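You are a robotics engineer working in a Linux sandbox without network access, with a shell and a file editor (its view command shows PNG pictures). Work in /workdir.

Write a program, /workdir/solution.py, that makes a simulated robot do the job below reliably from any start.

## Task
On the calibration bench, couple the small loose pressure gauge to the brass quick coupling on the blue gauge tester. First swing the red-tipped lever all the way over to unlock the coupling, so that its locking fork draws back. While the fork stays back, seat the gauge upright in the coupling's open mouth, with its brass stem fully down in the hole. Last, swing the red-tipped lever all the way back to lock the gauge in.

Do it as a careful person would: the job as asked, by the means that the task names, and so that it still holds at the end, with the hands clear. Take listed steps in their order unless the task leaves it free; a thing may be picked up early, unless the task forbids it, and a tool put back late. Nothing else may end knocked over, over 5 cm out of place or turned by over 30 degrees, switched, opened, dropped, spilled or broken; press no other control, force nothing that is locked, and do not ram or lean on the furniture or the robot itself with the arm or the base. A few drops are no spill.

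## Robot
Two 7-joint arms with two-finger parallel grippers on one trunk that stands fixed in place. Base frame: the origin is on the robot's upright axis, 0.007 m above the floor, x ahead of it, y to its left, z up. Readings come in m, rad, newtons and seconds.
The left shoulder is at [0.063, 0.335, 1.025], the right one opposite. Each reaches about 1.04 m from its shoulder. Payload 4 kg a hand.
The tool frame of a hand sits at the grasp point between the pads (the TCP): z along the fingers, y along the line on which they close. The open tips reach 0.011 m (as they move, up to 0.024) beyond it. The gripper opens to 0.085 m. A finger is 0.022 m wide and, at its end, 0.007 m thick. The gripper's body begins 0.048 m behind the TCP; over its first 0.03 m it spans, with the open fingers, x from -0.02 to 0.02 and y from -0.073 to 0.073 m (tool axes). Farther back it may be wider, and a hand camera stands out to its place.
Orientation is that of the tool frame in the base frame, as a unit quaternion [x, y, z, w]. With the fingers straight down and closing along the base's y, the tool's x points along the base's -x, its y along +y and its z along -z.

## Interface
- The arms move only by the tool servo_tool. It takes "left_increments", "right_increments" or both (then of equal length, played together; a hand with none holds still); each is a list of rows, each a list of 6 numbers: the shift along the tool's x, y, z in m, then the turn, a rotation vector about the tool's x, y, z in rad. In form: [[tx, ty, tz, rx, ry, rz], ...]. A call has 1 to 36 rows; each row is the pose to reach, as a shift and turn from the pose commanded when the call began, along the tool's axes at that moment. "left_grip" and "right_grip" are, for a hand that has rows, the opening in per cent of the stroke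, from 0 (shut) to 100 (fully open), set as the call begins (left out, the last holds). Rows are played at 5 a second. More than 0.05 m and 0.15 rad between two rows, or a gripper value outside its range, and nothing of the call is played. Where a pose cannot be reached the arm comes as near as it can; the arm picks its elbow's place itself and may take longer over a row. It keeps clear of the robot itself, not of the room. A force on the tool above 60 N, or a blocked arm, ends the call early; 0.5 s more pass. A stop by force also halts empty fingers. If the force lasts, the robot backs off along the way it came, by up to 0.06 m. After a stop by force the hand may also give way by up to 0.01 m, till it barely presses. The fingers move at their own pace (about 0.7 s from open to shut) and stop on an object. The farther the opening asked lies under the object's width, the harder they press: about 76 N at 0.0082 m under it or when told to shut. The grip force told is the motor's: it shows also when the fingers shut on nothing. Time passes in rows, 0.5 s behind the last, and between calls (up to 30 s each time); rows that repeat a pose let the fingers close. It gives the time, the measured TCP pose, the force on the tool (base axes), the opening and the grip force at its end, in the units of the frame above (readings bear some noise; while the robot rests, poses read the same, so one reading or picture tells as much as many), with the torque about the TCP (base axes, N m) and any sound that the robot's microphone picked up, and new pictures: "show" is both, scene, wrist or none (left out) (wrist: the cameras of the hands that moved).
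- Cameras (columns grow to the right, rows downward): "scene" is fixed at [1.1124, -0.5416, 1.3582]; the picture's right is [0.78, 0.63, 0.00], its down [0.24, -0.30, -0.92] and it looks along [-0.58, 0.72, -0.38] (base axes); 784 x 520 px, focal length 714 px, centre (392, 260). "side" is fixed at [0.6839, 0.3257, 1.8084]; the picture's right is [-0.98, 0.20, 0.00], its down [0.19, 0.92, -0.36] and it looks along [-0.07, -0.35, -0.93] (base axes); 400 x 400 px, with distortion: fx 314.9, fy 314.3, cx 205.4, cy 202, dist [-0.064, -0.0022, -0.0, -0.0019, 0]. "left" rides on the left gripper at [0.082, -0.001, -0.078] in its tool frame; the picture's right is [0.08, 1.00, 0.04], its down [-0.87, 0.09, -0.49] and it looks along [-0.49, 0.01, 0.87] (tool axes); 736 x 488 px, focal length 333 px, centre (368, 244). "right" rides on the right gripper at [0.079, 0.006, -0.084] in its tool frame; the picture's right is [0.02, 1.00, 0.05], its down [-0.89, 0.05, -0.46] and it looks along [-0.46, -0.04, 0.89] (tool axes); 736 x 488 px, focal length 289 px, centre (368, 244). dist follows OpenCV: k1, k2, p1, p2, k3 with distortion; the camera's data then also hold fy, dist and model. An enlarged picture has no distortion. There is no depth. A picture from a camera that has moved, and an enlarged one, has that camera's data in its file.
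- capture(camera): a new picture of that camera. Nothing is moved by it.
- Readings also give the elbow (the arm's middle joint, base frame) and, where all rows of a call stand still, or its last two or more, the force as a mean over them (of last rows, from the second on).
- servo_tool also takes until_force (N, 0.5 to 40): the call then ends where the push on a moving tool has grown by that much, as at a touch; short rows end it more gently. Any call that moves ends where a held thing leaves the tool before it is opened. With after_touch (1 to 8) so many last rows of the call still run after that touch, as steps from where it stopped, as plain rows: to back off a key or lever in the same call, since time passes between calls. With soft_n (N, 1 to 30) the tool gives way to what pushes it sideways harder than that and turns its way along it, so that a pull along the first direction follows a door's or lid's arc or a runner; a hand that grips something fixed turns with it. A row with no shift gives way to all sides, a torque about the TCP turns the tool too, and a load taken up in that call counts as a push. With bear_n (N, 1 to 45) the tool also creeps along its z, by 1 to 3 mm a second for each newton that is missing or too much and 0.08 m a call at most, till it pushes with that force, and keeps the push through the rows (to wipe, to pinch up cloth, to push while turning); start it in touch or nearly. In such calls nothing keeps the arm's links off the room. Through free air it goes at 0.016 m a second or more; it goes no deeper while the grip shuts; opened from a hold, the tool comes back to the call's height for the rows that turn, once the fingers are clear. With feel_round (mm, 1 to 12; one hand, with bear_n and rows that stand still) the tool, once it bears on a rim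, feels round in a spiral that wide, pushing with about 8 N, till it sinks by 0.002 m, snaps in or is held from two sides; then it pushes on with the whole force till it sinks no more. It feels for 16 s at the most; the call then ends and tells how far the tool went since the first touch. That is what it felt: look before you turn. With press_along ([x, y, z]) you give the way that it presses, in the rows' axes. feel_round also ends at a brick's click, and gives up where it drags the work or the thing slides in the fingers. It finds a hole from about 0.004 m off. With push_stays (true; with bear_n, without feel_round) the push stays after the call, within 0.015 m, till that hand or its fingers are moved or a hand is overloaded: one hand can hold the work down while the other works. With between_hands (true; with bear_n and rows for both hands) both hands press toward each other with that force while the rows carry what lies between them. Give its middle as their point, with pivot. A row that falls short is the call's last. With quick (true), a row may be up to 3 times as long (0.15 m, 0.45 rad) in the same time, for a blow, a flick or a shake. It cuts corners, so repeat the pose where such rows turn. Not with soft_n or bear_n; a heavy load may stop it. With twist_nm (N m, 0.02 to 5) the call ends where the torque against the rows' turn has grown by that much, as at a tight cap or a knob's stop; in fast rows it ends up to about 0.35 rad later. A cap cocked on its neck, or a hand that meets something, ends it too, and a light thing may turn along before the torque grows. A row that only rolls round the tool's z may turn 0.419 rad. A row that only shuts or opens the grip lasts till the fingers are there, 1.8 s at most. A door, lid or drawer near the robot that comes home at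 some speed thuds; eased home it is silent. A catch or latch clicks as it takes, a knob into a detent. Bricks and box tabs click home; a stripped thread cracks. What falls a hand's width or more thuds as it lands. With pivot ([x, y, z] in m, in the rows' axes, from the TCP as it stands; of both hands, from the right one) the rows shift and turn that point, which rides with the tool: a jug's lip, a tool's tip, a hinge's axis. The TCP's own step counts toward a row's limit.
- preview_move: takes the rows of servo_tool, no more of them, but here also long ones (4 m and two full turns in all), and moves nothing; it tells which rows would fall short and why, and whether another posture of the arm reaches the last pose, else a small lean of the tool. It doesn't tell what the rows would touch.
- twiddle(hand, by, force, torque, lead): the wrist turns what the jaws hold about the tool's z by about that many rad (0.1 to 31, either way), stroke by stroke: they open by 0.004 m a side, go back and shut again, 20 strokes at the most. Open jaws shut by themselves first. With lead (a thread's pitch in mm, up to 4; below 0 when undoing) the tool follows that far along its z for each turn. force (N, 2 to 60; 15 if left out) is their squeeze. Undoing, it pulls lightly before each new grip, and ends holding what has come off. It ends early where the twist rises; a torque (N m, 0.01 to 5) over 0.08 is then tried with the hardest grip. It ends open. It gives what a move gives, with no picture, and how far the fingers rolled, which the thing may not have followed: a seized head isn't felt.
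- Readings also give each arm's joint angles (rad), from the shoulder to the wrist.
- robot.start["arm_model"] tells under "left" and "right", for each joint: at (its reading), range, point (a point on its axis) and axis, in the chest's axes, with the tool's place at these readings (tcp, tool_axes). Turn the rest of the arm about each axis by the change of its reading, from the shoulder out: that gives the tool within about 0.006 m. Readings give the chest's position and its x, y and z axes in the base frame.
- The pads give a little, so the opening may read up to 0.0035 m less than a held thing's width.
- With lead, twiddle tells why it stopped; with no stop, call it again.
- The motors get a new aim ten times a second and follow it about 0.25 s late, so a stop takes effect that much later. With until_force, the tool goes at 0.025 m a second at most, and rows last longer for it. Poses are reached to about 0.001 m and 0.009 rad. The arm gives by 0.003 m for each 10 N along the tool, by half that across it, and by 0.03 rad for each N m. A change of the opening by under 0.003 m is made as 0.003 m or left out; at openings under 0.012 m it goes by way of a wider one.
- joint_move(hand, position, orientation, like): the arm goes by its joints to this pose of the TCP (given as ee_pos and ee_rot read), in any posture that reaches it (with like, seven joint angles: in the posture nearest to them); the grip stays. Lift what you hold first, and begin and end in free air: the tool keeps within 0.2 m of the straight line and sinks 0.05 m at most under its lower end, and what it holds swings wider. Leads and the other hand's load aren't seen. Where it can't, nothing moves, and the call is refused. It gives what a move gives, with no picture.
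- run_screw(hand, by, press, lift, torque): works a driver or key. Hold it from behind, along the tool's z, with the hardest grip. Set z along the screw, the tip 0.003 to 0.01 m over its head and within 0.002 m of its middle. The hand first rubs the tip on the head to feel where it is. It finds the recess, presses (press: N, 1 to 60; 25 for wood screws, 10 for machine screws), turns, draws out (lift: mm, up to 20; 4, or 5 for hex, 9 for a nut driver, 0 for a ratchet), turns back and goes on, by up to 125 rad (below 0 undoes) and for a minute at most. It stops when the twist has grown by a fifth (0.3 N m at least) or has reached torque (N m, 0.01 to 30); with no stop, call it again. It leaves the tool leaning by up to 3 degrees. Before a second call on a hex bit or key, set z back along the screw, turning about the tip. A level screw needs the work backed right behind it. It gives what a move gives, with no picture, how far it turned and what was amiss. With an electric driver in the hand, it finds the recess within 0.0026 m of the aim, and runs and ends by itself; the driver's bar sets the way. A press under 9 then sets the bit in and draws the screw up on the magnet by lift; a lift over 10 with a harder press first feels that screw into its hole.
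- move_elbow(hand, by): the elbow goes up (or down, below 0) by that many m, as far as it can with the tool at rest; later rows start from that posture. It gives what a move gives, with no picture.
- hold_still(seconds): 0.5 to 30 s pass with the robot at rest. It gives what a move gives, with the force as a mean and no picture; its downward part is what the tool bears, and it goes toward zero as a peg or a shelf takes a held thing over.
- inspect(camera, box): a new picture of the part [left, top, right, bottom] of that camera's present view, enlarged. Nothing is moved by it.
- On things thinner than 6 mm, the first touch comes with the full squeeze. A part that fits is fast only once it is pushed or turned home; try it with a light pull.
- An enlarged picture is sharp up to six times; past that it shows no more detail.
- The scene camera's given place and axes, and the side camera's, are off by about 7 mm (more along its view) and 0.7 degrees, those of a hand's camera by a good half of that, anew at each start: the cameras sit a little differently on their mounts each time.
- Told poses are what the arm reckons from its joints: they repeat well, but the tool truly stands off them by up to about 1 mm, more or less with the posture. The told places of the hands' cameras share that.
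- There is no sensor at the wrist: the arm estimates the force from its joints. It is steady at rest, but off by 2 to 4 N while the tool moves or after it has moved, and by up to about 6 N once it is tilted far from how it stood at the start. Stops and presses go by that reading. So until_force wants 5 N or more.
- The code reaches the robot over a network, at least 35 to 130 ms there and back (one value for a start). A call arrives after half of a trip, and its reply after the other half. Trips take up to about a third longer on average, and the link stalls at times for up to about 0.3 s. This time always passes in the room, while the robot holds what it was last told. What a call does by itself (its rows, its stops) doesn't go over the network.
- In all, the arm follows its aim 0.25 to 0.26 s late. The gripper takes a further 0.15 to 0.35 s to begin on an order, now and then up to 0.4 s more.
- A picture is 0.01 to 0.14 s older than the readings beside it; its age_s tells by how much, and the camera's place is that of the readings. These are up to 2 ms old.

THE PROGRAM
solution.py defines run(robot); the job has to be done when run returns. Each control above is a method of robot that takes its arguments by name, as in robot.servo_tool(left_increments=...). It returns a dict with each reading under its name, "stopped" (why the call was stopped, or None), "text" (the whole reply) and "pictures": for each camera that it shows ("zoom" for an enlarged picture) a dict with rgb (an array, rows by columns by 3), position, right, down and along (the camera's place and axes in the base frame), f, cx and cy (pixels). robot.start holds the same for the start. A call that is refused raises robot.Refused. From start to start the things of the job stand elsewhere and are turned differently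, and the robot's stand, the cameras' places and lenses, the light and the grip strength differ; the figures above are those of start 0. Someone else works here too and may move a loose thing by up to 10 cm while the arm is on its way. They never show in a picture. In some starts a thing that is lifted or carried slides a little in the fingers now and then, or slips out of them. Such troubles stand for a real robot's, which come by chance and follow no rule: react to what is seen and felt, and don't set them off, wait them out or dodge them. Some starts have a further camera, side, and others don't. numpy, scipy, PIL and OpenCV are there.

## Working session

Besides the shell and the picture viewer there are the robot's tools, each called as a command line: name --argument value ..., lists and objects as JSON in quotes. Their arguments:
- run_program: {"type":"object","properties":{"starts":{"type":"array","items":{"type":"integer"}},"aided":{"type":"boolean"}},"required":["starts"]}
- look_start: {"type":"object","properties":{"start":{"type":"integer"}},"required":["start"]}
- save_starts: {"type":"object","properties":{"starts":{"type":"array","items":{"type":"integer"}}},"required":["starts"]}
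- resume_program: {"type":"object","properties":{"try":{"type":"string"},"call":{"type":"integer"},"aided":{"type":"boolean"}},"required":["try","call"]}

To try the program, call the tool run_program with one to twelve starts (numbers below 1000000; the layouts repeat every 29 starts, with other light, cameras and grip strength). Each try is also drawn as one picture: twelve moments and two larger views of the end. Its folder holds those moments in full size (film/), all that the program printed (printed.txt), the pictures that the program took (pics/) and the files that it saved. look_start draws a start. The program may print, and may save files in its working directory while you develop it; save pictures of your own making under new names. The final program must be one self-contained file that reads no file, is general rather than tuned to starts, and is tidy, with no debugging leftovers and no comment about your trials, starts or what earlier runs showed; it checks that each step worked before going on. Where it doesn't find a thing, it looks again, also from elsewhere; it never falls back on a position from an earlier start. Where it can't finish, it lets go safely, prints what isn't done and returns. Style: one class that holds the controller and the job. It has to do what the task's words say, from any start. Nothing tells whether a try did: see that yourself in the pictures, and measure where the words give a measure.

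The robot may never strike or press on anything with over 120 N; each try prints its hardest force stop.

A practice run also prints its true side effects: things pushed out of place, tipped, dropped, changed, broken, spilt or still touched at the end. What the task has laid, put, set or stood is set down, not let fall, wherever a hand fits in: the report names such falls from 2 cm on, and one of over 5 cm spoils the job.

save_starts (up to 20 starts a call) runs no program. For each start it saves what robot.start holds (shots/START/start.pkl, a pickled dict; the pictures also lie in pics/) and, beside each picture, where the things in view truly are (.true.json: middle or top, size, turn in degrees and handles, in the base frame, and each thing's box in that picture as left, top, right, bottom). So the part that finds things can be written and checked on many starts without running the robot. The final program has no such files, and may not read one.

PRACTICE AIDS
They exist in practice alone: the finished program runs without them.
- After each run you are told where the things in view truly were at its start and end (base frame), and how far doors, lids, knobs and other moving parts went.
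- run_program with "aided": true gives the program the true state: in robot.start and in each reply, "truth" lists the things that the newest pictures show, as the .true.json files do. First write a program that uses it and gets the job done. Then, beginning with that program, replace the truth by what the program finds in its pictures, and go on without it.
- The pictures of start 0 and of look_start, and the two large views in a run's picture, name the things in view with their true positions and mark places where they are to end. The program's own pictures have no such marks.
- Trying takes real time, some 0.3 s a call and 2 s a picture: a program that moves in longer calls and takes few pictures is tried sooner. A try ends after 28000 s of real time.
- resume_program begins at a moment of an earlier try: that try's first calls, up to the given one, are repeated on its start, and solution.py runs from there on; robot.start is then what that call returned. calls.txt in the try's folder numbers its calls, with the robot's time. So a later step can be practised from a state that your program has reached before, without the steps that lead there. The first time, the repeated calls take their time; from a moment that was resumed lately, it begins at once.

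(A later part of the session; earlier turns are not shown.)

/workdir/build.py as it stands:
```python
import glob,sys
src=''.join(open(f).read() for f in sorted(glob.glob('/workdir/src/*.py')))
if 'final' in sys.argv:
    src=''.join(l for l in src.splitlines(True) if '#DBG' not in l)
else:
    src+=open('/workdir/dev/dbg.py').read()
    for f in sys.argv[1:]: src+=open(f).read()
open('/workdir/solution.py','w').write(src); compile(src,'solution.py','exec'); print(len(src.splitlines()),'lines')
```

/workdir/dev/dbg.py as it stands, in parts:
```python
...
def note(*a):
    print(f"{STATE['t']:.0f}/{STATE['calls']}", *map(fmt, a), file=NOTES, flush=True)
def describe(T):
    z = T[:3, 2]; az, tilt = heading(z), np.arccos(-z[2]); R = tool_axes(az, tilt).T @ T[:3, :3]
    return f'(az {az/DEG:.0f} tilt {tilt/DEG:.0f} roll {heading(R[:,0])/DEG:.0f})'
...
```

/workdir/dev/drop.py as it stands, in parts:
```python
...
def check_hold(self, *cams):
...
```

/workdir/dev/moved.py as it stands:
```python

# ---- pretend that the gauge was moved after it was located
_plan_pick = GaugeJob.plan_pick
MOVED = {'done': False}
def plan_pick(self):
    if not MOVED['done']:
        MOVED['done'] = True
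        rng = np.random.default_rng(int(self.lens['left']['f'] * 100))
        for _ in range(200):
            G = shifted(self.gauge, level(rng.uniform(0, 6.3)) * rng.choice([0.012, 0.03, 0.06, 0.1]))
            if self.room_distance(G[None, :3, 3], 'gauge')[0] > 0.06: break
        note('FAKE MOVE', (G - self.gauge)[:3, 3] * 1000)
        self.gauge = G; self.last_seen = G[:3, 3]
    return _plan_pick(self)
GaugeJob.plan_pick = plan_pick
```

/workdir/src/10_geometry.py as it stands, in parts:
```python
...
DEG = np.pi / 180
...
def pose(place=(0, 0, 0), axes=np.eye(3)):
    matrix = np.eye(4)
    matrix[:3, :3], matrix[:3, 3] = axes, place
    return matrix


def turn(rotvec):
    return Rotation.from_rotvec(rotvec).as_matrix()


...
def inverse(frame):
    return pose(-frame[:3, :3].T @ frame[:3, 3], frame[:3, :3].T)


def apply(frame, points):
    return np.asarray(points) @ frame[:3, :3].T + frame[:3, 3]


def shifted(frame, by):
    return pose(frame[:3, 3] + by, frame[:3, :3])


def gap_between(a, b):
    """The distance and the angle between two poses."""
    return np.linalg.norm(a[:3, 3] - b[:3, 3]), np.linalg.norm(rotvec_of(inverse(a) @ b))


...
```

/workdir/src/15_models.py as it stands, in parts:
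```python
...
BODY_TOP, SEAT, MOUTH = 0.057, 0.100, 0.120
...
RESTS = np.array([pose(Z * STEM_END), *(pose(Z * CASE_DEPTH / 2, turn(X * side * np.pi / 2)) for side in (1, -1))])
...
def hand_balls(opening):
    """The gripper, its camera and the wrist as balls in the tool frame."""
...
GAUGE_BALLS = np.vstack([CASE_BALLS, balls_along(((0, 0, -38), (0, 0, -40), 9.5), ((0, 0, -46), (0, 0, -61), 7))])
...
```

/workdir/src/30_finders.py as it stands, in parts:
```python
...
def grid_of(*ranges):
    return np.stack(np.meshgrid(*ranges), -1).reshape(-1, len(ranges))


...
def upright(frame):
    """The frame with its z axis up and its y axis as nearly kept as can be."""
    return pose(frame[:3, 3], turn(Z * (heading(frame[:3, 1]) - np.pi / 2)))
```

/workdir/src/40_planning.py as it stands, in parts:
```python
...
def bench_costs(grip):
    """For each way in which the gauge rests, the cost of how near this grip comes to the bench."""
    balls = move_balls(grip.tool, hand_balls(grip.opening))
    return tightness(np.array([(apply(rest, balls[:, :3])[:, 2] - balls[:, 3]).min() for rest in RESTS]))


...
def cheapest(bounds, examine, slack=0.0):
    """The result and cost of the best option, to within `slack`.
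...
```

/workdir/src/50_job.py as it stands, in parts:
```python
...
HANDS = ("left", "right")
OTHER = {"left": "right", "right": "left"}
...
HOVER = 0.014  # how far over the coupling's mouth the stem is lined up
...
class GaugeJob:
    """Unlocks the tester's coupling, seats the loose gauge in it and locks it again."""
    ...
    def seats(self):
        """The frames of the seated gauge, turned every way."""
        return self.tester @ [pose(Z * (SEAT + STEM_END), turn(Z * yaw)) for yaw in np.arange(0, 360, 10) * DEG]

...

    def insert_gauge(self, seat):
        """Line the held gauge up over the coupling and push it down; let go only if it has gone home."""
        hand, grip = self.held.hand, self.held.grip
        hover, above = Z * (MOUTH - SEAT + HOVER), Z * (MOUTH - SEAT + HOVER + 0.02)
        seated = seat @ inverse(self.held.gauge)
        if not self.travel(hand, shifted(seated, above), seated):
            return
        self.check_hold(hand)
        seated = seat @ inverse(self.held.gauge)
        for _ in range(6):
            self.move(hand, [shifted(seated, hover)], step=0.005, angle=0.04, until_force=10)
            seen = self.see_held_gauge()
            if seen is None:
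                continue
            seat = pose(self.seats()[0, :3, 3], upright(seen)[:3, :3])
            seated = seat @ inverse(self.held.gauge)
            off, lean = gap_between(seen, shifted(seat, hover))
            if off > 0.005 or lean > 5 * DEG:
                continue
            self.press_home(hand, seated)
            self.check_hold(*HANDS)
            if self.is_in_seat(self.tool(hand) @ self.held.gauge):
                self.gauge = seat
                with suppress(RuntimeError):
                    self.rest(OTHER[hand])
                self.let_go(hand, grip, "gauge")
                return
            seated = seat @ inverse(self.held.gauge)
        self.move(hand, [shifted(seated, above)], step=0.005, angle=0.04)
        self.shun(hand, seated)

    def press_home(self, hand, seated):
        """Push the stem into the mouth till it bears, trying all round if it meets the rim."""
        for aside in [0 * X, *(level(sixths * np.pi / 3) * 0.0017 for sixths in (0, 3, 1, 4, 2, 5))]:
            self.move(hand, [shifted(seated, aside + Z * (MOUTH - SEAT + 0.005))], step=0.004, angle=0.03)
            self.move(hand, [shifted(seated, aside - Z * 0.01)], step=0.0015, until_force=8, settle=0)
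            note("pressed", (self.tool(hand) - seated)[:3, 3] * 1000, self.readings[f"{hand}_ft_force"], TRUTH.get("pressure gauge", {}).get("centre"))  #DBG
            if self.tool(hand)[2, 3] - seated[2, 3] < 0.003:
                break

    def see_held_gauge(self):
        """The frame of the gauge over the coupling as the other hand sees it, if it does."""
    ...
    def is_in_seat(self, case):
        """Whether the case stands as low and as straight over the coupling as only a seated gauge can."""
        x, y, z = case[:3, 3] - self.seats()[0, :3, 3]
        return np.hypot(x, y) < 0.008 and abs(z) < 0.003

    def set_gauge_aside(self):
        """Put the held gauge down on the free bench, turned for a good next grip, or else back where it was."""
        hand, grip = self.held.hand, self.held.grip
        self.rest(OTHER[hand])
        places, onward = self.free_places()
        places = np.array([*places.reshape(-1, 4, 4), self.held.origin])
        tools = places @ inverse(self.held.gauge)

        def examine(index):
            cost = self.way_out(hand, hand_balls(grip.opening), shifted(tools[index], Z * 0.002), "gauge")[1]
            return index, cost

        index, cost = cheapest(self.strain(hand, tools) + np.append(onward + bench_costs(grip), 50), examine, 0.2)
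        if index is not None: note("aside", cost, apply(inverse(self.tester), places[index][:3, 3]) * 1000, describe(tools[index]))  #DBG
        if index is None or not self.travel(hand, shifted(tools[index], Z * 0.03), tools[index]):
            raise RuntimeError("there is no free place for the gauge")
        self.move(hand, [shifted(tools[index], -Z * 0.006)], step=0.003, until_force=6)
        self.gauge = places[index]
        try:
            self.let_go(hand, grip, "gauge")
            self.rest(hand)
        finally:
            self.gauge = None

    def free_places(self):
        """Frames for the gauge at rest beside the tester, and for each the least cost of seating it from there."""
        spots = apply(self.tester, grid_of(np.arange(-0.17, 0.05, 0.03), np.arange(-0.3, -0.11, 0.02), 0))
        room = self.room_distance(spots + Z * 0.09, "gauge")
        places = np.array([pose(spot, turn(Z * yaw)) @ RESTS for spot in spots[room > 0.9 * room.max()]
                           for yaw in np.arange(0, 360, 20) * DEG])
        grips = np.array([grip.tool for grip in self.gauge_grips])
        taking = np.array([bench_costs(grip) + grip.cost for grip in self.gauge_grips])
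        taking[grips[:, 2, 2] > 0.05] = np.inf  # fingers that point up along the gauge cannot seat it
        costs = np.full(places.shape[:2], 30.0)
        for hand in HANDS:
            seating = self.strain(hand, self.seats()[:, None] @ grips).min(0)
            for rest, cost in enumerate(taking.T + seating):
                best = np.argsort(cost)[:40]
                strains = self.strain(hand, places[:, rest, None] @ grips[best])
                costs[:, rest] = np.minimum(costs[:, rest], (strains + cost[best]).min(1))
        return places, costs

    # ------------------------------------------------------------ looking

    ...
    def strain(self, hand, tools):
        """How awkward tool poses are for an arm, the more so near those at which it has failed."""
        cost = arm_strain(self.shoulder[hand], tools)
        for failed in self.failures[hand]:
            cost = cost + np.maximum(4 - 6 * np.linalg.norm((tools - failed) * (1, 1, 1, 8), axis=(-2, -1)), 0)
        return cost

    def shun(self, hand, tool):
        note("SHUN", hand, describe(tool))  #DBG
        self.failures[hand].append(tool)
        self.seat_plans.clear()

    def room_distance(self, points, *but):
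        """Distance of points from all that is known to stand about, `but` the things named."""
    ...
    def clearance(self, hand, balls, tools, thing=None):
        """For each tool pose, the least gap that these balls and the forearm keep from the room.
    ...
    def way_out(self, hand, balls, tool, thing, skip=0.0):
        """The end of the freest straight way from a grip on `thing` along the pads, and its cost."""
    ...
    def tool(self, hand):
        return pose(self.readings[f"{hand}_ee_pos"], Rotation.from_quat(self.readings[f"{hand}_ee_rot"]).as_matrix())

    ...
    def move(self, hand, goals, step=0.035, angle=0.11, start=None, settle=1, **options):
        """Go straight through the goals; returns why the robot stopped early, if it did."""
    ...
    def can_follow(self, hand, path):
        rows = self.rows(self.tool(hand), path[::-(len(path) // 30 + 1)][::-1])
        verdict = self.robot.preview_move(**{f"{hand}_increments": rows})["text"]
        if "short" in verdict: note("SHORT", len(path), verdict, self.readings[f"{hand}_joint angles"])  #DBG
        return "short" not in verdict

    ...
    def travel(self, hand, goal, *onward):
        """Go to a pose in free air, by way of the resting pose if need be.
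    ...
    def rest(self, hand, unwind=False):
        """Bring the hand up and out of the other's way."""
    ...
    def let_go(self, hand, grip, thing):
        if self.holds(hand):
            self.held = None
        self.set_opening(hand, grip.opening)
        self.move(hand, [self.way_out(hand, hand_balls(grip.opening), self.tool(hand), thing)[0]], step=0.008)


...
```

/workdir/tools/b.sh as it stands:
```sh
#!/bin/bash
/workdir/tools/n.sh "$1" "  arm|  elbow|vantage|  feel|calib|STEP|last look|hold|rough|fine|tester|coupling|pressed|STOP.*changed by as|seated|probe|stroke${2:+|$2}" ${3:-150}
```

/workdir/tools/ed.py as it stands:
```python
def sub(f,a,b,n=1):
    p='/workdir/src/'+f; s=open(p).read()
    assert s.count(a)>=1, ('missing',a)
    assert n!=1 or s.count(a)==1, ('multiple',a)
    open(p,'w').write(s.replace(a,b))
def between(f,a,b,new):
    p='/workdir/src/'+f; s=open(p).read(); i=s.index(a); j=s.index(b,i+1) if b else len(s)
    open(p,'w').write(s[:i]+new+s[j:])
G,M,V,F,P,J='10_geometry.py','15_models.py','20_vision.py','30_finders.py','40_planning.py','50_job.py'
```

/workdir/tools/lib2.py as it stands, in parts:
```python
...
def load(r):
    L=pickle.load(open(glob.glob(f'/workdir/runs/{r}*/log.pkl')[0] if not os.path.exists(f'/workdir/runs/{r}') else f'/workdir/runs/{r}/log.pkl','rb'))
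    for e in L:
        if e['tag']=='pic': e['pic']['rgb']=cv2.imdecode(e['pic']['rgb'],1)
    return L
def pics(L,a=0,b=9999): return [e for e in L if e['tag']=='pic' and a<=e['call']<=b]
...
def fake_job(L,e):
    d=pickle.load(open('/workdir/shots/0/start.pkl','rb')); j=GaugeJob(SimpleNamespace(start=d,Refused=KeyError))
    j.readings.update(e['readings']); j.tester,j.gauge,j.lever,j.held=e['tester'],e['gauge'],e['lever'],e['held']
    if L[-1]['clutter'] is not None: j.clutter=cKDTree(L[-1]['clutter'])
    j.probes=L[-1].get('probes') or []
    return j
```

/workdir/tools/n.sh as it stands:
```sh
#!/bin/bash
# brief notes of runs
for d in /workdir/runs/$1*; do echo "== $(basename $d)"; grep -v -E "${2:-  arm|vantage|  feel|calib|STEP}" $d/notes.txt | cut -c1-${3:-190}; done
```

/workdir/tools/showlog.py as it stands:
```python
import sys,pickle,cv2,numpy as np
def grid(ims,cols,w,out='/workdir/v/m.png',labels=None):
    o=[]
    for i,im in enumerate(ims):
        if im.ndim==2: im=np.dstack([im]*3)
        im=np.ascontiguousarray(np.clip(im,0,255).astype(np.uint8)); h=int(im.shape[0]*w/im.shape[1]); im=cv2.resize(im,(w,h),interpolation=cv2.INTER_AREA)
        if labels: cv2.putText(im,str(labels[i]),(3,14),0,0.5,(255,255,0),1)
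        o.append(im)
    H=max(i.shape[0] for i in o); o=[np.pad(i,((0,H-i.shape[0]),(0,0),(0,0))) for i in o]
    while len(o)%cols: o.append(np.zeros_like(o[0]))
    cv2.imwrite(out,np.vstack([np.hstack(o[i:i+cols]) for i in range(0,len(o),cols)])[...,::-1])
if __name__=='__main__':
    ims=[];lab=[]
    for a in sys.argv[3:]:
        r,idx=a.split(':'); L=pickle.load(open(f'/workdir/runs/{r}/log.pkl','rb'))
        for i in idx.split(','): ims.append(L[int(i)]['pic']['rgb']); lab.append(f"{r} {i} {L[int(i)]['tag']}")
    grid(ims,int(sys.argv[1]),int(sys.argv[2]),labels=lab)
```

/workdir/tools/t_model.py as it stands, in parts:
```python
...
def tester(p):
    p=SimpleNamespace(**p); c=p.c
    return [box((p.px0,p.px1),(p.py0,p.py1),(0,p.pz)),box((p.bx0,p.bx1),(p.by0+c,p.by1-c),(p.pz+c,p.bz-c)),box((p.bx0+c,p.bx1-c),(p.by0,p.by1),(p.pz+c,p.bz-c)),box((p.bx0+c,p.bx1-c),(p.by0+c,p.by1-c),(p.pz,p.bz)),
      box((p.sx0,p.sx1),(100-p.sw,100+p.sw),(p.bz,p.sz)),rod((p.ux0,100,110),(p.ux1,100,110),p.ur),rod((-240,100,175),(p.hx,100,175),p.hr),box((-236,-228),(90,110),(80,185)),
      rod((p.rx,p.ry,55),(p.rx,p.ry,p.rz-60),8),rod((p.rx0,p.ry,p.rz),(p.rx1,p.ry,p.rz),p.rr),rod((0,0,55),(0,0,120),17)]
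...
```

```bash
cd /workdir; sed -n '/FAKE/,$p' runs/031_start213/notes.txt | grep -v -E "vantage|  arm" | cut -c1-210 | head -70; grep -h SHORT runs/031_*/notes.txt | cut -c1-200
```

```text
183/92 FAKE MOVE [-26.8 96.3 0.0]
183/92 pick left 0.024 0 cost 0.287 (az -4 tilt 50 roll 0) seat (az -25 tilt 50 roll -0)
213/104 last look 4 0.0105 [-1.6 0.4 -0.8]
213/104 SHUN left (az -4 tilt 50 roll 0)
238/123   elbow left 0.112 [1.7 -0.3 1.5 2.2 -1.0 0.4 1.5] 143.2 0.666
240/125 probe 0.461 [656.5 -259.9 860.4]
240/125 probe 0.488 [650.4 -329.3 860.4]
240/125 probe 0.0757 [688.6 217.7 860.4]
240/125 probe 0.0977 [691.6 107.6 860.4]
240/125 probe 0.162 [496.0 354.6 860.4]
240/125 probe 0.0787 [683.4 68.1 860.4]
240/125 probe 0.0876 [682.4 173.1 860.4]
240/125 probe 0.0871 [706.7 253.1 860.4]
240/125 rough 0.513 at [-187.6 -118.0 66.4] tilt 3.1 yaw 175.4 | err [-1.0 -0.3 -0.1] tilt 0 yaw -4.0
240/126 SHORT 19 left hand would fall short: row 16, 17, 18, 19 (row 16: joint 1 at its end (1 is at the shoulder); short by 0.004 m and 0.0 rad; another posture of the arm reaches the last pose) [2.0 -0.6 2.0 
260/129   elbow left 0.0514 [2.2 0.2 2.7 1.5 -0.3 1.0 0.3] 143.6 0.906
283/138   elbow left 0.06 [-0.0 0.4 -0.5 1.9 -0.7 0.2 1.0] 142.0 0.427
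285/140 fine 0.66 at [-187.2 -117.4 65.9] tilt 0.092 yaw 175.6 stem 0.516 | err [0.4 0.2 -0.7] tilt 0 yaw -4.0
285/140 pick left 0.024 0 cost 0.325 (az -4 tilt 50 roll -0) seat (az -25 tilt 50 roll -0)
298/146   elbow left 0.0506 [1.1 0.6 0.4 1.6 1.1 0.4 -1.7] 136.2 0.462
298/148 last look 4 0.659 [-0.7 0.1 -0.3]
304/150 hold 0.024 20.5 [1.3 0.3 4.6] [0.1 0.1 0.5]
306/152 load 0.331 at [-191.5 -116.9 110.2] tilt 0.241 yaw 175.5 off [-3.7 0.3 -15.8] foot [-3.7 0.3 -15.8] | err [7.1 0.1 10.6] tilt 31 yaw -5.0
311/157 load 0.286 at [-5.9 3.2 202.2] tilt 0.61 yaw 155.6 off [-5.8 2.6 -18.9] foot [-5.8 2.6 -18.9] | err [3.5 -1.0 7.6] tilt 33 yaw -24.0
325/167 coupling 0.401 [852.6 33.5 860.8] -4.5 err [-0.4 -0.5 1.8] 0.0572 lever 0 1 true 0
325/167 held 0.0797 at [-14.2 -2.1 216.4] tilt 0.999 yaw 155.6 off [-14.8 -0.5 8.0] foot [-14.3 -0.7 8.0] stem 0.141 | err [-5.5 -4.5 34.2] tilt 33 yaw -25.0
325/167 held 0.573 at [-17.0 5.7 180.8] tilt 33.0 yaw 155.4 off [-17.0 7.5 -27.6] foot [16.2 -7.7 -16.6] stem 0.354 | err [0.5 -0.3 1.3] tilt 33 yaw -25.0
338/176 coupling 0.435 [853.2 33.5 860.5] -4.5 err [0.2 -0.5 1.5] 0.0572 lever 0 1 true 0
338/176 held 0.575 at [-10.5 3.7 184.1] tilt 26.6 yaw 155.2 off [1.0 -0.1 -3.4] foot [8.2 -3.4 -0.0] stem 0.336 | err [0.9 -0.1 1.4] tilt 26 yaw -25.0
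348/185 coupling 0.425 [853.2 33.8 860.5] -4.5 err [0.3 -0.2 1.5] 0.0572 lever 0 1 true 0
348/185 held 0.568 at [-11.2 3.9 184.1] tilt 27.2 yaw 155.3 off [0.2 -0.1 -0.3] foot [1.1 -0.5 0.2] stem 0.345 | err [0.5 0.3 1.5] tilt 27 yaw -25.0
358/194 coupling 0.413 [853.0 33.2 860.3] -4.5 err [0.0 -0.8 1.3] 0.0572 lever 0 1 true 0
358/194 held 0.578 at [-12.2 4.5 183.3] tilt 28.2 yaw 155.3 off [0.1 -0.6 -1.0] foot [1.2 -1.1 -0.4] stem 0.334 | err [0.5 -0.7 1.6] tilt 28 yaw -25.0
368/203 coupling 0.416 [852.8 33.7 860.5] -4.5 err [-0.1 -0.3 1.5] 0.0572 lever 0 1 true 0
368/203 held 0.565 at [-12.9 4.3 183.1] tilt 28.7 yaw 155.2 off [0.2 0.3 -0.2] foot [1.0 -0.0 0.2] stem 0.342 | err [-0.2 -0.3 1.7] tilt 29 yaw -25.0
377/212 coupling 0.416 [852.5 33.5 860.9] -4.5 err [-0.5 -0.6 1.9] 0.0572 lever 0 1 true 0
377/212 held 0.579 at [-13.9 4.6 182.6] tilt 29.7 yaw 155.2 off [-0.5 -0.3 -0.0] foot [0.5 -0.8 0.6] stem 0.344 | err [-0.3 -0.2 1.8] tilt 30 yaw -25.0
379/213 SHUN left (az -24 tilt 6 roll -0)
399/217 SETBACK there is no free place for the gauge
399/217 STEP seating the gauge
399/217 SETBACK there is no free place for the gauge
399/217 STEP seating the gauge
399/217 SETBACK there is no free place for the gauge
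399/217 STEP seating the gauge
399/217 SETBACK there is no free place for the gauge
227/126 SHORT 13 left hand would fall short: row 12, 13 (row 12: joint 1 at its end (1 is at the shoulder); short by 0.016 m and 0.087 rad; another posture of the arm reaches the last pose) [2.2 -0.5 
244/128 SHORT 14 right hand would fall short: row 12, 13, 14 (row 12: joint 7 at its end (1 is at the shoulder); short by 0.018 m and 0.087 rad; another posture of the arm reaches the last pose) [3.1 
35/24 SHORT 13 right hand would fall short: row 11, 12, 13 (row 11: joint 1 at its end (1 is at the shoulder); short by 0.004 m and 0.017 rad; another posture of the arm reaches the last pose) [2.5 -0
240/126 SHORT 19 left hand would fall short: row 16, 17, 18, 19 (row 16: joint 1 at its end (1 is at the shoulder); short by 0.004 m and 0.0 rad; another posture of the arm reaches the last pose) [2.0
```

View /workdir/runs/031_start213/film.png

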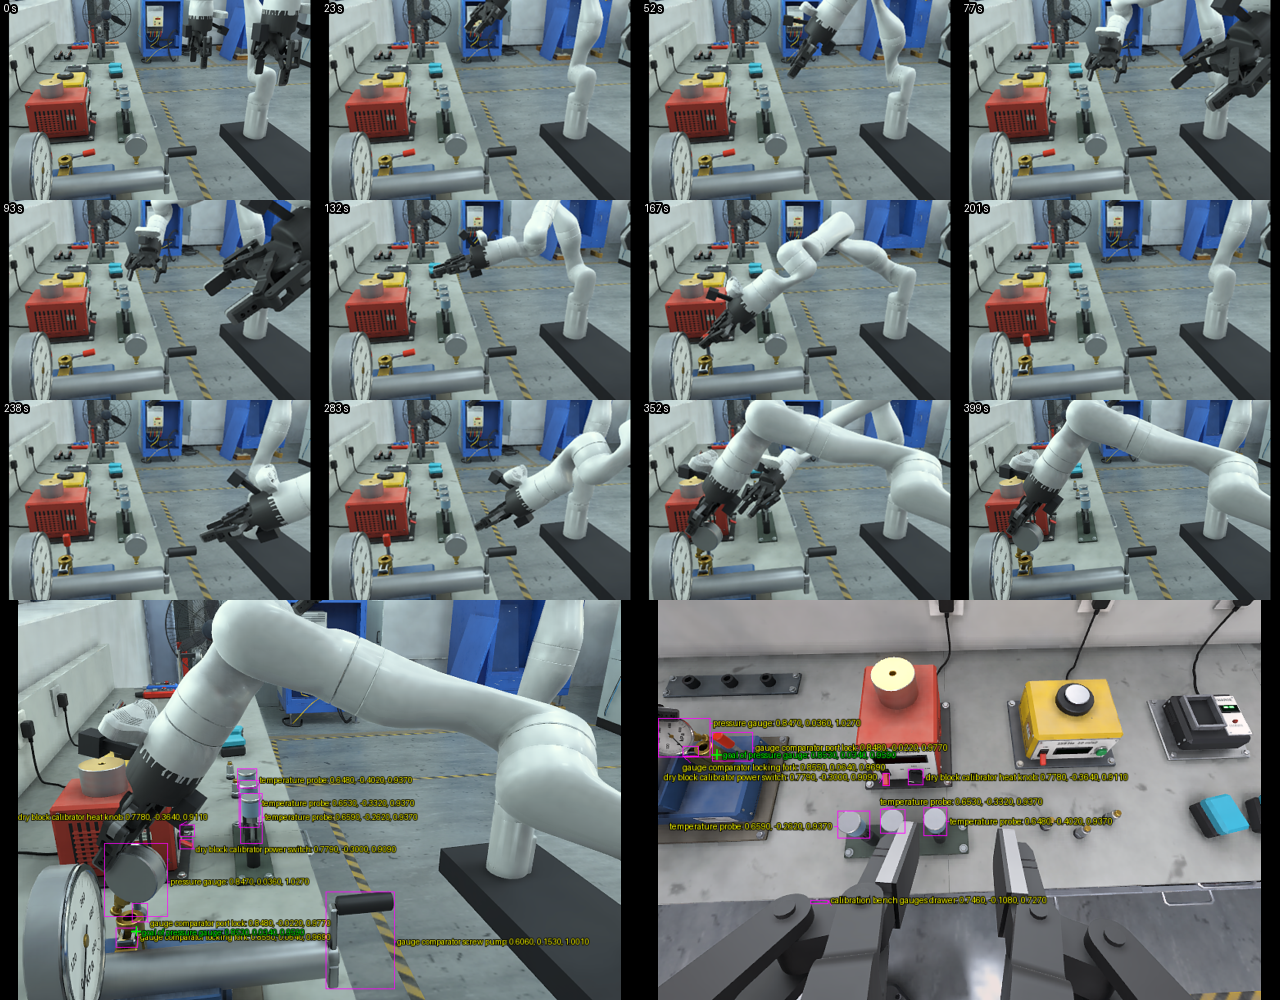

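```bash
cd /workdir; cat > /tmp/a.py <<'EOF'
import glob,re,numpy as np
rows=[]
for f in sorted(glob.glob('/workdir/runs/0[123]*/notes.txt')):
    T=open(f).read().split('\n')
    if any('FORCED' in l for l in T): continue
    lev=[float(l.split()[3]) for l in T if re.match(r'\S+ hold 0.01[5-9]',l)]
    for i,l in enumerate(T):
        m=re.match(r'(\S+) hold (0.02[2-6]\d*|0.06\d*) (\S+)',l)
        if m:
            ev=''
            for k in T[i+1:]:
                if ' hold ' in k or 'pressed' in k or 'aside' in k: break
                if 'LOST' in k: ev='LOST'; break
                h=re.match(r'\S+ (held|load) (\S+) .*off \[(.*?)\]',k)
                if h and float(h[2])>0.3 and float(h[3].split()[2])<-5: ev='slide '+h[3]
            rows.append((float(m[3]),m[2],f.split('/')[3],max(lev or [0]),ev))
print(len(rows)); print(sorted(round(r[0]) for r in rows))
for r in sorted(rows):
    if r[4] or r[0]<33: print(r)
EOF
python3 /tmp/a.py; cat src/15_models.py; cat > /tmp/b.py <<'EOF'
exec(open('/workdir/tools/lib2.py').read())
L=load('031_start213')
for e in pics(L,150): print(e['call'],e['cam'],e['readings']['left_finger_force'],e['readings']['left_opening'],np.round(e['readings']['left_joint angles'],2), describe(fake_job(L,e).tool('left')))
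EOF
python3 /tmp/b.py
```

```text
62
[16, 16, 16, 17, 18, 19, 20, 20, 21, 22, 22, 22, 23, 24, 25, 25, 25, 26, 26, 26, 27, 27, 27, 28, 30, 30, 30, 30, 31, 31, 31, 32, 34, 36, 37, 37, 38, 40, 40, 40, 40, 40, 42, 42, 42, 42, 42, 43, 45, 49, 49, 49, 50, 53, 60, 62, 73, 74, 75, 76, 77, 80]
(15.8, '0.0239', '031_start212', 27.5, '')
(16.1, '0.0241', '021_start15', 28.4, '')
(16.2, '0.0672', '022_start18', 27.3, '')
(17.1, '0.0241', '028_start56', 35.1, '')
(18.2, '0.0677', '021_start12', 32.4, '')
(18.9, '0.0673', '028_start57', 50.1, '')
(19.6, '0.068', '022_start24', 34.2, '')
(20.5, '0.024', '031_start213', 35.1, 'slide -17.0 7.5 -27.6')
(21.4, '0.0679', '022_start45', 42.9, '')
(21.5, '0.0239', '020_start7', 42.9, '')
(21.6, '0.0673', '031_start206', 54.1, '')
(22.5, '0.0241', '030_start203', 37.3, '')
(23.3, '0.0239', '022_start23', 40.1, 'slide 2.9 -1.5 -38.6')
(24.4, '0.0239', '020_start4', 42.3, '')
(24.6, '0.024', '028_start34', 52.7, 'LOST')
(25.1, '0.068', '020_start8', 53.2, '')
(25.3, '0.0245', '014_start1', 26.0, '')
(25.9, '0.068', '029_start34', 53.0, '')
(26.1, '0.0673', '031_start206', 54.1, '')
(26.4, '0.068', '030_start206', 54.0, 'slide -3.5 0.1 -5.4')
(26.8, '0.0239', '028_start49', 54.9, '')
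(27.0, '0.068', '028_start42', 63.2, '')
(27.1, '0.0675', '021_start14', 68.7, '')
(28.5, '0.024', '030_start200', 57.9, '')
(29.5, '0.0683', '021_start16', 70.1, '')
(29.8, '0.0672', '020_start5', 78.2, '')
(29.8, '0.0676', '028_start41', 62.2, '')
(30.4, '0.0677', '026_start28', 52.9, '')
(30.8, '0.0241', '030_start206', 54.0, 'LOST')
(30.9, '0.068', '026_start28', 52.9, '')
(31.2, '0.0241', '031_start206', 54.1, 'LOST')
(31.5, '0.0241', '030_start206', 54.0, 'slide -1.1 0.3 -8.4')
(37.2, '0.0241', '031_start215', 64.1, 'slide -0.3 -1.2 -6.9')
(40.2, '0.0241', '031_start214', 84.1, 'slide 3.1 -1.0 -6.7')
(41.9, '0.0239', '014_start4', 42.3, 'LOST')
(42.0, '0.024', '030_start207', 72.4, 'slide -9.0 8.0 -10.1')
(45.2, '0.024', '028_start52', 93.8, 'slide 0.9 -0.4 -11.2')
(59.7, '0.024', '030_start204', 93.1, 'slide -0.4 0.0 -7.1')


# ---------------------------------------------------------------- the shapes of the things

# Tester frame: origin on the bench under the coupling, x toward its back, y toward the pump.
FIXED_PARTS = [
    box((-160.5, 101), (-81, 281), (0, 5)),  # base plate
    box((-118, 72), (-43.5, 246.5), (10.5, 51.5)),  # body with its chamfers
    box((-112.5, 66.5), (-49, 252), (10.5, 51.5)),
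    box((-112.5, 66.5), (-43.5, 246.5), (5, 57)),
    box((-106, 24), (67.4, 132.6), (57, 94)),  # screw pump
    rod((-229, 100, 110), (29, 100, 110), 26),
    box((-236, -228), (90, 110), (80, 185)),
    rod((-304, 100, 175), (-240, 100, 175), 10.5),
    rod((11, 200, 57), (11, 200, 175), 8),  # reference gauge
    rod((-7, 200, 233), (25, 200, 233), 62),
]
SLEEVE = [
    rod((0, 0, 101), (0, 0, 118.75), 16.4),
    rod((0, 0, 110), (0, 0, 120), 15.4),
    rod((0, 0, 110), (0, 0, 120), 9.1),  # rim of the mouth
]
HOLE = [rod((0, 0, 118.9), (0, 0, 119), 8.05)]
COUPLING = SLEEVE + [
    rod((0, 0, 57), (0, 0, 100), 15),
    box((-12.7, 12.7), (16, 47.6), (57, 103)),  # the fork's guide
    rod((0, -46, 85), (0, -15, 85), 4.2),  # the lever's shaft
]
VENT_VALVE = [box((-160, -65), (190, 230), (57, 85))]
UNSEEN_CLUTTER = [box((-290, 400), (-1200, 400), (0, 220))]
BODY_TOP, SEAT, MOUTH = 0.057, 0.100, 0.120

# Lever frame: origin on the pivot, y along the shaft, z along the arm.
LEVER = [
    rod((0, -5.5, 0), (0, 5.5, 0), 10.8),
    rod((0, 0, 0), (0, 0, 50), 5),
    rod((0, 0, 40.6), (0, 0, 69), 8.8),  # red tip
]
PIVOT, TIP_RADIUS, TIP_WIDTH = np.array([0, -0.056, 0.085]), 0.056, 0.018
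UNLOCKED, LOCKED = 0.0, 80 * DEG

# Gauge frame: origin in the middle of the case, y out of the dial, z away from the stem.
CASE = [
    rod((0, -12, 0), (0, 0, 0), 32.4),
    rod((0, -10.4, 0), (0, 10.7, 0), 34),
    rod((0, 12.7, 0), (0, 15.3, 0), 33.8),  # bezel
    rod((0, 0, 0), (0, 15.4, 0), 30.6),
]
STEM = [
    rod((0, 0, -46.4), (0, 0, -30), 9.5),
    rod((0, 0, -54), (0, 0, -40), 6.5),
    rod((0, 0, -66), (0, 0, -50), 2.8),
    rod((0, 0, -67.2), (0, 0, -63.8), 6.8),
]
CASE_RADIUS, CASE_DEPTH, STEM_END = 0.034, 0.024, 0.068
# The ways in which the gauge rests without rolling: on its stem, on its back, on its dial.
RESTS = np.array([pose(Z * STEM_END), *(pose(Z * CASE_DEPTH / 2, turn(X * side * np.pi / 2)) for side in (1, -1))])

# Probe frame: origin on the bench, under the pale blue head of a standing temperature probe.
PROBE_HEAD = [rod((0, 0, 115), (0, 0, 143), 18), rod((0, 0, 143), (0, 0, 148), 18.5)]
PROBE_WITH_MARGIN = [rod((0, 0, 0), (0, 0, 155), 15), rod((0, 0, 100), (0, 0, 155), 24)]

# Tool frame.
HAND_WITH_MARGIN = [
    rod((0, 0, -380), (0, 0, -50), 80),
    box((-45, 45), (-85, 85), (-100, 45)),
    box((0, 125), (-70, 70), (-190, -60)),
]
WRIST, UPPER_ARM, FOREARM, FOREARM_RADIUS, WIDE_OPEN = 0.3095, 0.4208, 0.3143, 0.055, 0.0853


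def lever_frame(tester, angle):
    return tester @ pose(PIVOT, turn(-Y * angle))


def balls_along(*capsules):
    """Rows (x, y, z, radius) of balls that fill capsules (end, end, radius) given in mm."""
    rows = []
    for a, b, radius in capsules:
        count = int(np.ceil(np.linalg.norm(np.subtract(b, a)) / (0.6 * radius + 3))) + 1
        rows += [[*centre, radius] for centre in np.linspace(a, b, count)]
    return np.array(rows) / 1000


def move_balls(frame, balls):
    return np.hstack([apply(frame, balls[:, :3]), balls[:, 3:]])


@cache
def hand_balls(opening):
    """The gripper, its camera and the wrist as balls in the tool frame."""
    half = opening * 500
    tip = np.sqrt(57 ** 2 - (half - 6) ** 2) - 33
    parts = [((0, 0, -68), (0, 0, -80), 23), ((0, -20, -85), (0, 20, -85), 25),
             ((0, 0, -105), (0, 0, -230), 42), ((0, 0, -230), (0, 0, -330), 56),
             ((-42, -7, -96), (-42, 7, -96), 17), ((-42, -7, -112), (-42, 7, -112), 18),
             ((82, 0, -100), (55, 0, -120), 27), ((57, -28, -153), (57, 28, -153), 29)]
    for side in (1, -1):
        for x in (-1, 0, 1):
            parts += [((7.5 * x, side * (half + 3.5), tip - 3.5), (7.5 * x, side * (half + 3.5), tip - 36), 4),
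                      ((7 * x, side * (half + 6.5), tip - 11), (7 * x, side * (half + 6.5), tip - 36), 4)]
        for x in (-9, 9):
            knuckle = (x, side * (half + 24), tip - 50)
            parts += [((x, side * (half + 7), tip - 43), knuckle, 8),
                      (knuckle, (x, side * (55 + 0.28 * half), -62 - 0.65 * half), 9),
                      ((1.3 * x, side * (half + 7), tip - 45), (1.3 * x, side * 13, -80), 8)]
    return balls_along(*parts)


CASE_BALLS = np.array([(*turn(Y * angle) @ X * 0.023, 0.012) for angle in np.arange(0, 360, 30) * DEG])
GAUGE_BALLS = np.vstack([CASE_BALLS, balls_along(((0, 0, -38), (0, 0, -40), 9.5), ((0, 0, -46), (0, 0, -61), 7))])


def pad_edges():
    """The edges of the open finger pads that the hand's camera sees, in the tool frame."""
    lines = []
    for side in (1, -1):
        face, rubber, back = side * (WIDE_OPEN * 500 + np.array([0, 1.57, 6.66]))
        lines += [((x, y, -25.4), (x, y, 7))
                  for x, y in ((10.95, face), (10.95, rubber), (10.95, back), (-10.95, face))]
        lines += [((-10, y, -26.4), (10, y, -26.4)) for y in (face, rubber)]
        lines += [((10.95, face, -26.4), (10.95, back - side / 2, -26.4)), ((-8, face, 11), (8, face, 11))]
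    return np.vstack([along_line(*np.array(line) / 1000, 0.0008) for line in lines])
152 left 19.6 0.024 [ 0.94  0.66  0.2   1.49  0.97  0.52 -1.48] (az -4 tilt 50 roll 0)
157 left 19.8 0.024 [ 0.1   0.84 -0.58  0.91  0.57  0.62 -0.21] (az -25 tilt 50 roll -1)
163 right 19.6 0.024 [ 0.11  0.84 -0.55  0.95  0.59  0.57 -0.24] (az -24 tilt 50 roll 0)
167 right 19.5 0.024 [ 0.11  0.84 -0.55  0.95  0.59  0.57 -0.24] (az -24 tilt 50 roll 0)
172 right 20.0 0.024 [ 0.32  1.13 -0.58  0.09  0.52  1.3   0.06] (az -24 tilt 37 roll 0)
176 right 19.5 0.024 [ 0.32  1.13 -0.58  0.09  0.52  1.3   0.06] (az -24 tilt 37 roll 0)
181 right 19.4 0.024 [ 0.34  1.16 -0.57  0.02  0.51  1.33  0.08] (az -24 tilt 37 roll 0)
185 right 19.1 0.024 [ 0.34  1.16 -0.56  0.02  0.51  1.34  0.08] (az -24 tilt 36 roll 0)
190 right 18.8 0.024 [ 0.32  1.13 -0.55  0.07  0.49  1.31  0.06] (az -24 tilt 36 roll 0)
194 right 19.3 0.024 [ 0.33  1.14 -0.52  0.06  0.47  1.32  0.07] (az -24 tilt 36 roll 0)
199 right 19.3 0.024 [ 0.34  1.15 -0.51  0.02  0.46  1.34  0.08] (az -24 tilt 36 roll 1)
203 right 19.8 0.024 [ 0.34  1.15 -0.51  0.02  0.46  1.34  0.08] (az -24 tilt 36 roll 1)
208 right 20.0 0.024 [ 0.33  1.13 -0.51  0.06  0.46  1.32  0.07] (az -24 tilt 36 roll 1)
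212 right 19.5 0.024 [ 0.33  1.13 -0.51  0.06  0.46  1.32  0.07] (az -24 tilt 36 roll 1)
```

```bash
cd /workdir/tools; cat > /tmp/e.py <<'EOF'
from ed import *
between(J,'''    def insert_gauge(self, seat):''','''    def press_home(''','''    def insert_gauge(self, seat):
        """Line the held gauge up over the coupling and push it down; let go only if it has gone home."""
        hand, grip = self.held.hand, self.held.grip
        hover, seated = Z * (MOUTH - SEAT + HOVER), seat @ inverse(self.held.gauge)
        if not self.travel(hand, shifted(seated, hover + Z * 0.02), seated):
            return
        self.check_hold(hand)
        for _ in range(6):
            seated = seat @ inverse(self.held.gauge)
            if (self.clearance(hand, hand_balls(grip.opening), [seated], "gauge")[0] < 0
                    or not self.can_follow(hand, [shifted(seated, hover), seated])):
                break
            self.move(hand, [shifted(seated, hover)], step=0.005, angle=0.04, until_force=10)
            seen = self.see_held_gauge()
            if seen is None:
                continue
            seat = pose(self.seats()[0, :3, 3], upright(seen)[:3, :3])
            off, lean = gap_between(seen, shifted(seat, hover))
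            if off > 0.005 or lean > 5 * DEG:
                continue
            self.press_home(hand, seat @ inverse(self.held.gauge))
            self.check_hold(*HANDS)
            if self.is_in_seat(self.tool(hand) @ self.held.gauge):
                self.gauge = seat
                with suppress(RuntimeError):
                    self.rest(OTHER[hand])
                self.let_go(hand, grip, "gauge")
                return
        self.move(hand, [shifted(self.tool(hand), Z * 0.035)], step=0.005)
        self.shun(hand, seated)

''')
between(J,'''    def set_gauge_aside(self):''','''        if index is not None: note("aside"''','''    def set_gauge_aside(self):
        """Put the held gauge down on the free bench, turned for a good next grip, or else back where it was."""
        hand, grip = self.held.hand, self.held.grip
        self.rest(OTHER[hand])
        as_held = self.held.origin @ grip.tool @ self.held.gauge
        lowest = (apply(as_held, GAUGE_BALLS[:, :3])[:, 2] - GAUGE_BALLS[:, 3]).min()
        places, costs = self.free_places()
        places = np.array([*places.reshape(-1, 4, 4), self.held.origin,
                           shifted(as_held, Z * max(self.tester[2, 3] - lowest, 0))])
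        costs, tools = np.append(costs + bench_costs(grip), [50, 100]), places @ inverse(self.held.gauge)

        def examine(index):
            cost = self.way_out(hand, hand_balls(grip.opening), shifted(tools[index], Z * 0.002), "gauge")[1]
            return index, cost

        index, cost = cheapest(self.strain(hand, tools) + costs, examine, 0.2)
''')
between(J,'''    def free_places(self):''','''        grips = np.array([grip.tool for''','''    def free_places(self):
        """Frames for the gauge at rest beside the tester, and for each the cost of seating it by way of there."""
        spots = apply(self.tester, grid_of(np.arange(-0.17, 0.05, 0.03), np.arange(-0.3, -0.11, 0.02), 0))
        room = self.room_distance(spots + Z * 0.09, "gauge")
        roomy = room >= min(0.055, 0.9 * room.max())
        turned = np.array([pose(axes=turn(Z * yaw)) @ RESTS for yaw in np.arange(0, 360, 20) * DEG])
        places = np.vstack([pose(spot) @ turned for spot in spots[roomy]])
''')
sub(J,'''        return places, costs

    # ---''','''        return places, costs + 150 * np.repeat(room.max() - room[roomy], len(turned))[:, None]

    # ---''')
EOF
python3 - < /tmp/e.py; cd ..; cat > dev/twist.py <<'EOF'

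# ---- emulate a gauge that has turned and slid in the fingers: grip it otherwise than the job believes
_pick = GaugeJob.pick_gauge
TWIST = {'done': False}
def pick_gauge(self, hand, grip):
    if TWIST['done'] or grip.width > 0.03: return _pick(self, hand, grip)
    TWIST['done'] = True
    rng = np.random.default_rng(int(self.lens['left']['f'] * 100))
    for _ in range(60):
        a, dz = rng.choice([-1, 1]) * rng.uniform(25, 45) * DEG, rng.uniform(0.0, 0.02)
        g = SimpleNamespace(**{**vars(grip), 'tool': shifted(grip.tool @ pose(axes=turn(Y * a)), Z * dz)})
        T = self.gauge @ g.tool
        if self.strain(hand, T) < 8 and self.way_out(hand, hand_balls(g.opening), T, 'gauge')[1] < 3: break
    else: g = grip
    note('TWIST', a / DEG, dz, describe(self.gauge @ g.tool))
    ok = _pick(self, hand, g)
    if ok: self.held.grip, self.held.gauge = grip, inverse(grip.tool)
    return ok
GaugeJob.pick_gauge = pick_gauge
EOF
python3 build.py dev/moved.py
```

```text
1648 lines
```

run_program --starts '[213]' --aided true

```text
start 213: the program ran to its end; ended at 476 s after 235 calls; force stops 0; side effects: none; picture: runs/032_start213/film.png
truly, at the start (base frame, m): gauge comparator port lock middle [0.816, -0.02, 0.95], turned to 80.0 degrees (shut 0.0, open 80.0); pressure gauge middle [0.657, -0.069, 0.91], turned -4.0 degrees; gauge comparator test port top [0.853, 0.034, 0.959], turned -94.0 degrees; temperature probe middle [0.659, -0.262, 0.937], turned -94.0 degrees; gauge comparator screw pump middle [0.606, 0.153, 1.001], turned to -0.0 degrees (shut 0.0, open 3600.0); temperature probe middle [0.653, -0.332, 0.937], turned -94.0 degrees; temperature probe middle [0.648, -0.402, 0.937], turned -94.0 degrees; dry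 block calibrator power switch middle [0.779, -0.3, 0.909], turned to -0.0 degrees (shut 0.0, open 56.0)
truly, at the end (base frame, m): gauge comparator port lock middle [0.816, -0.02, 0.95], turned to 80.0 degrees (shut 0.0, open 80.0); pressure gauge middle [0.853, 0.033, 1.01], turned -24.0 degrees; gauge comparator test port top [0.853, 0.034, 0.959], turned -94.0 degrees; temperature probe middle [0.648, -0.402, 0.937], turned -94.0 degrees; temperature probe middle [0.653, -0.332, 0.937], turned -94.0 degrees; temperature probe middle [0.659, -0.262, 0.937], turned -94.0 degrees; gauge comparator screw pump middle [0.606, 0.153, 1.001], turned to -0.0 degrees (shut 0.0, open 3600.0)
truly, parts that move: gauge comparator port lock turns from 0 (shut) to 80 (open) degrees: 80 at the start, 0 to 80 on the way, 80 at the end; gauge comparator screw pump turns from 0 (shut) to 3600 (open) degrees: -0 at the start, -0 to -0 on the way, -0 at the end; dry block calibrator power switch turns from 0 (shut) to 56 (open) degrees: -0 at the start, -0 to -0 on the way, -0 at the end; dry block calibrator heat knob turns from 0 (shut) to 120 (open) degrees: 0 at the start, 0 to 0 on the way, 0 at the end; gauge comparator locking fork slides from 0 (shut) to 18 (open) mm: 18 at the start, 0 to 18 on the way, 18 at the end; gauge comparator vent valve turns from 0 (shut) to 90 (open) degrees: 0 at the start, 0 to 0 on the way, 0 at the end; calibration bench gauges drawer slides from 0 (shut) to 326 (open) mm: 0 at the start, 0 to 0 on the way, 0 at the end; calibration bench sensors drawer slides from 0 (shut) to 326 (open) mm: 0 at the start, 0 to 0 on the way, 0 at the end
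```

```bash
cd /workdir; bash tools/b.sh 032_start213; python3 build.py dev/twist.py
```

```text
== 032_start213
34/24 SHORT 13 right hand would fall short: row 11, 12, 13 (row 11: joint 1 at its end (1 is at the shoulder); short by 0.004 m and 0.017 rad; another
201/97 FAKE MOVE [-26.8 96.3 0.0]
201/97 pick left 0.024 0 cost 0.286 (az -4 tilt 50 roll 0) seat (az -25 tilt 50 roll -0)
229/109 SHUN left (az -4 tilt 50 roll 0)
268/135 pick left 0.024 0 cost 0.321 (az -5 tilt 50 roll 0) seat (az -25 tilt 50 roll -0)
304/151 load 0.607 at [-188.1 -118.3 127.1] tilt 0.566 yaw 175.2 off [-0.6 -0.1 -0.7] foot [-0.6 -0.1 -0.7] | err [-0.5 0.1 -0.5] tilt 0 yaw -4.0
309/156 load 0.555 at [-0.1 0.3 220.8] tilt 0.323 yaw 155.6 off [-0.4 0.2 -1.6] foot [-0.4 0.2 -1.6] | err [0.2 -0.2 -0.8] tilt 1 yaw -24.0
324/167 held 0.589 at [0.6 -0.2 201.6] tilt 0.909 yaw 155.5 off [-0.1 0.4 0.0] foot [-0.7 0.7 0.0] stem 0.371 | err [0.1 0.5 1.1] tilt 1 yaw -24.0
331/171 load 0.505 at [0.1 0.2 167.5] tilt 0.636 yaw 155.6 off [0.2 -0.1 -0.8] foot [0.2 -0.1 -0.8] | err [0.0 0.7 0.0] tilt 1 yaw -24.0
1652 lines
```

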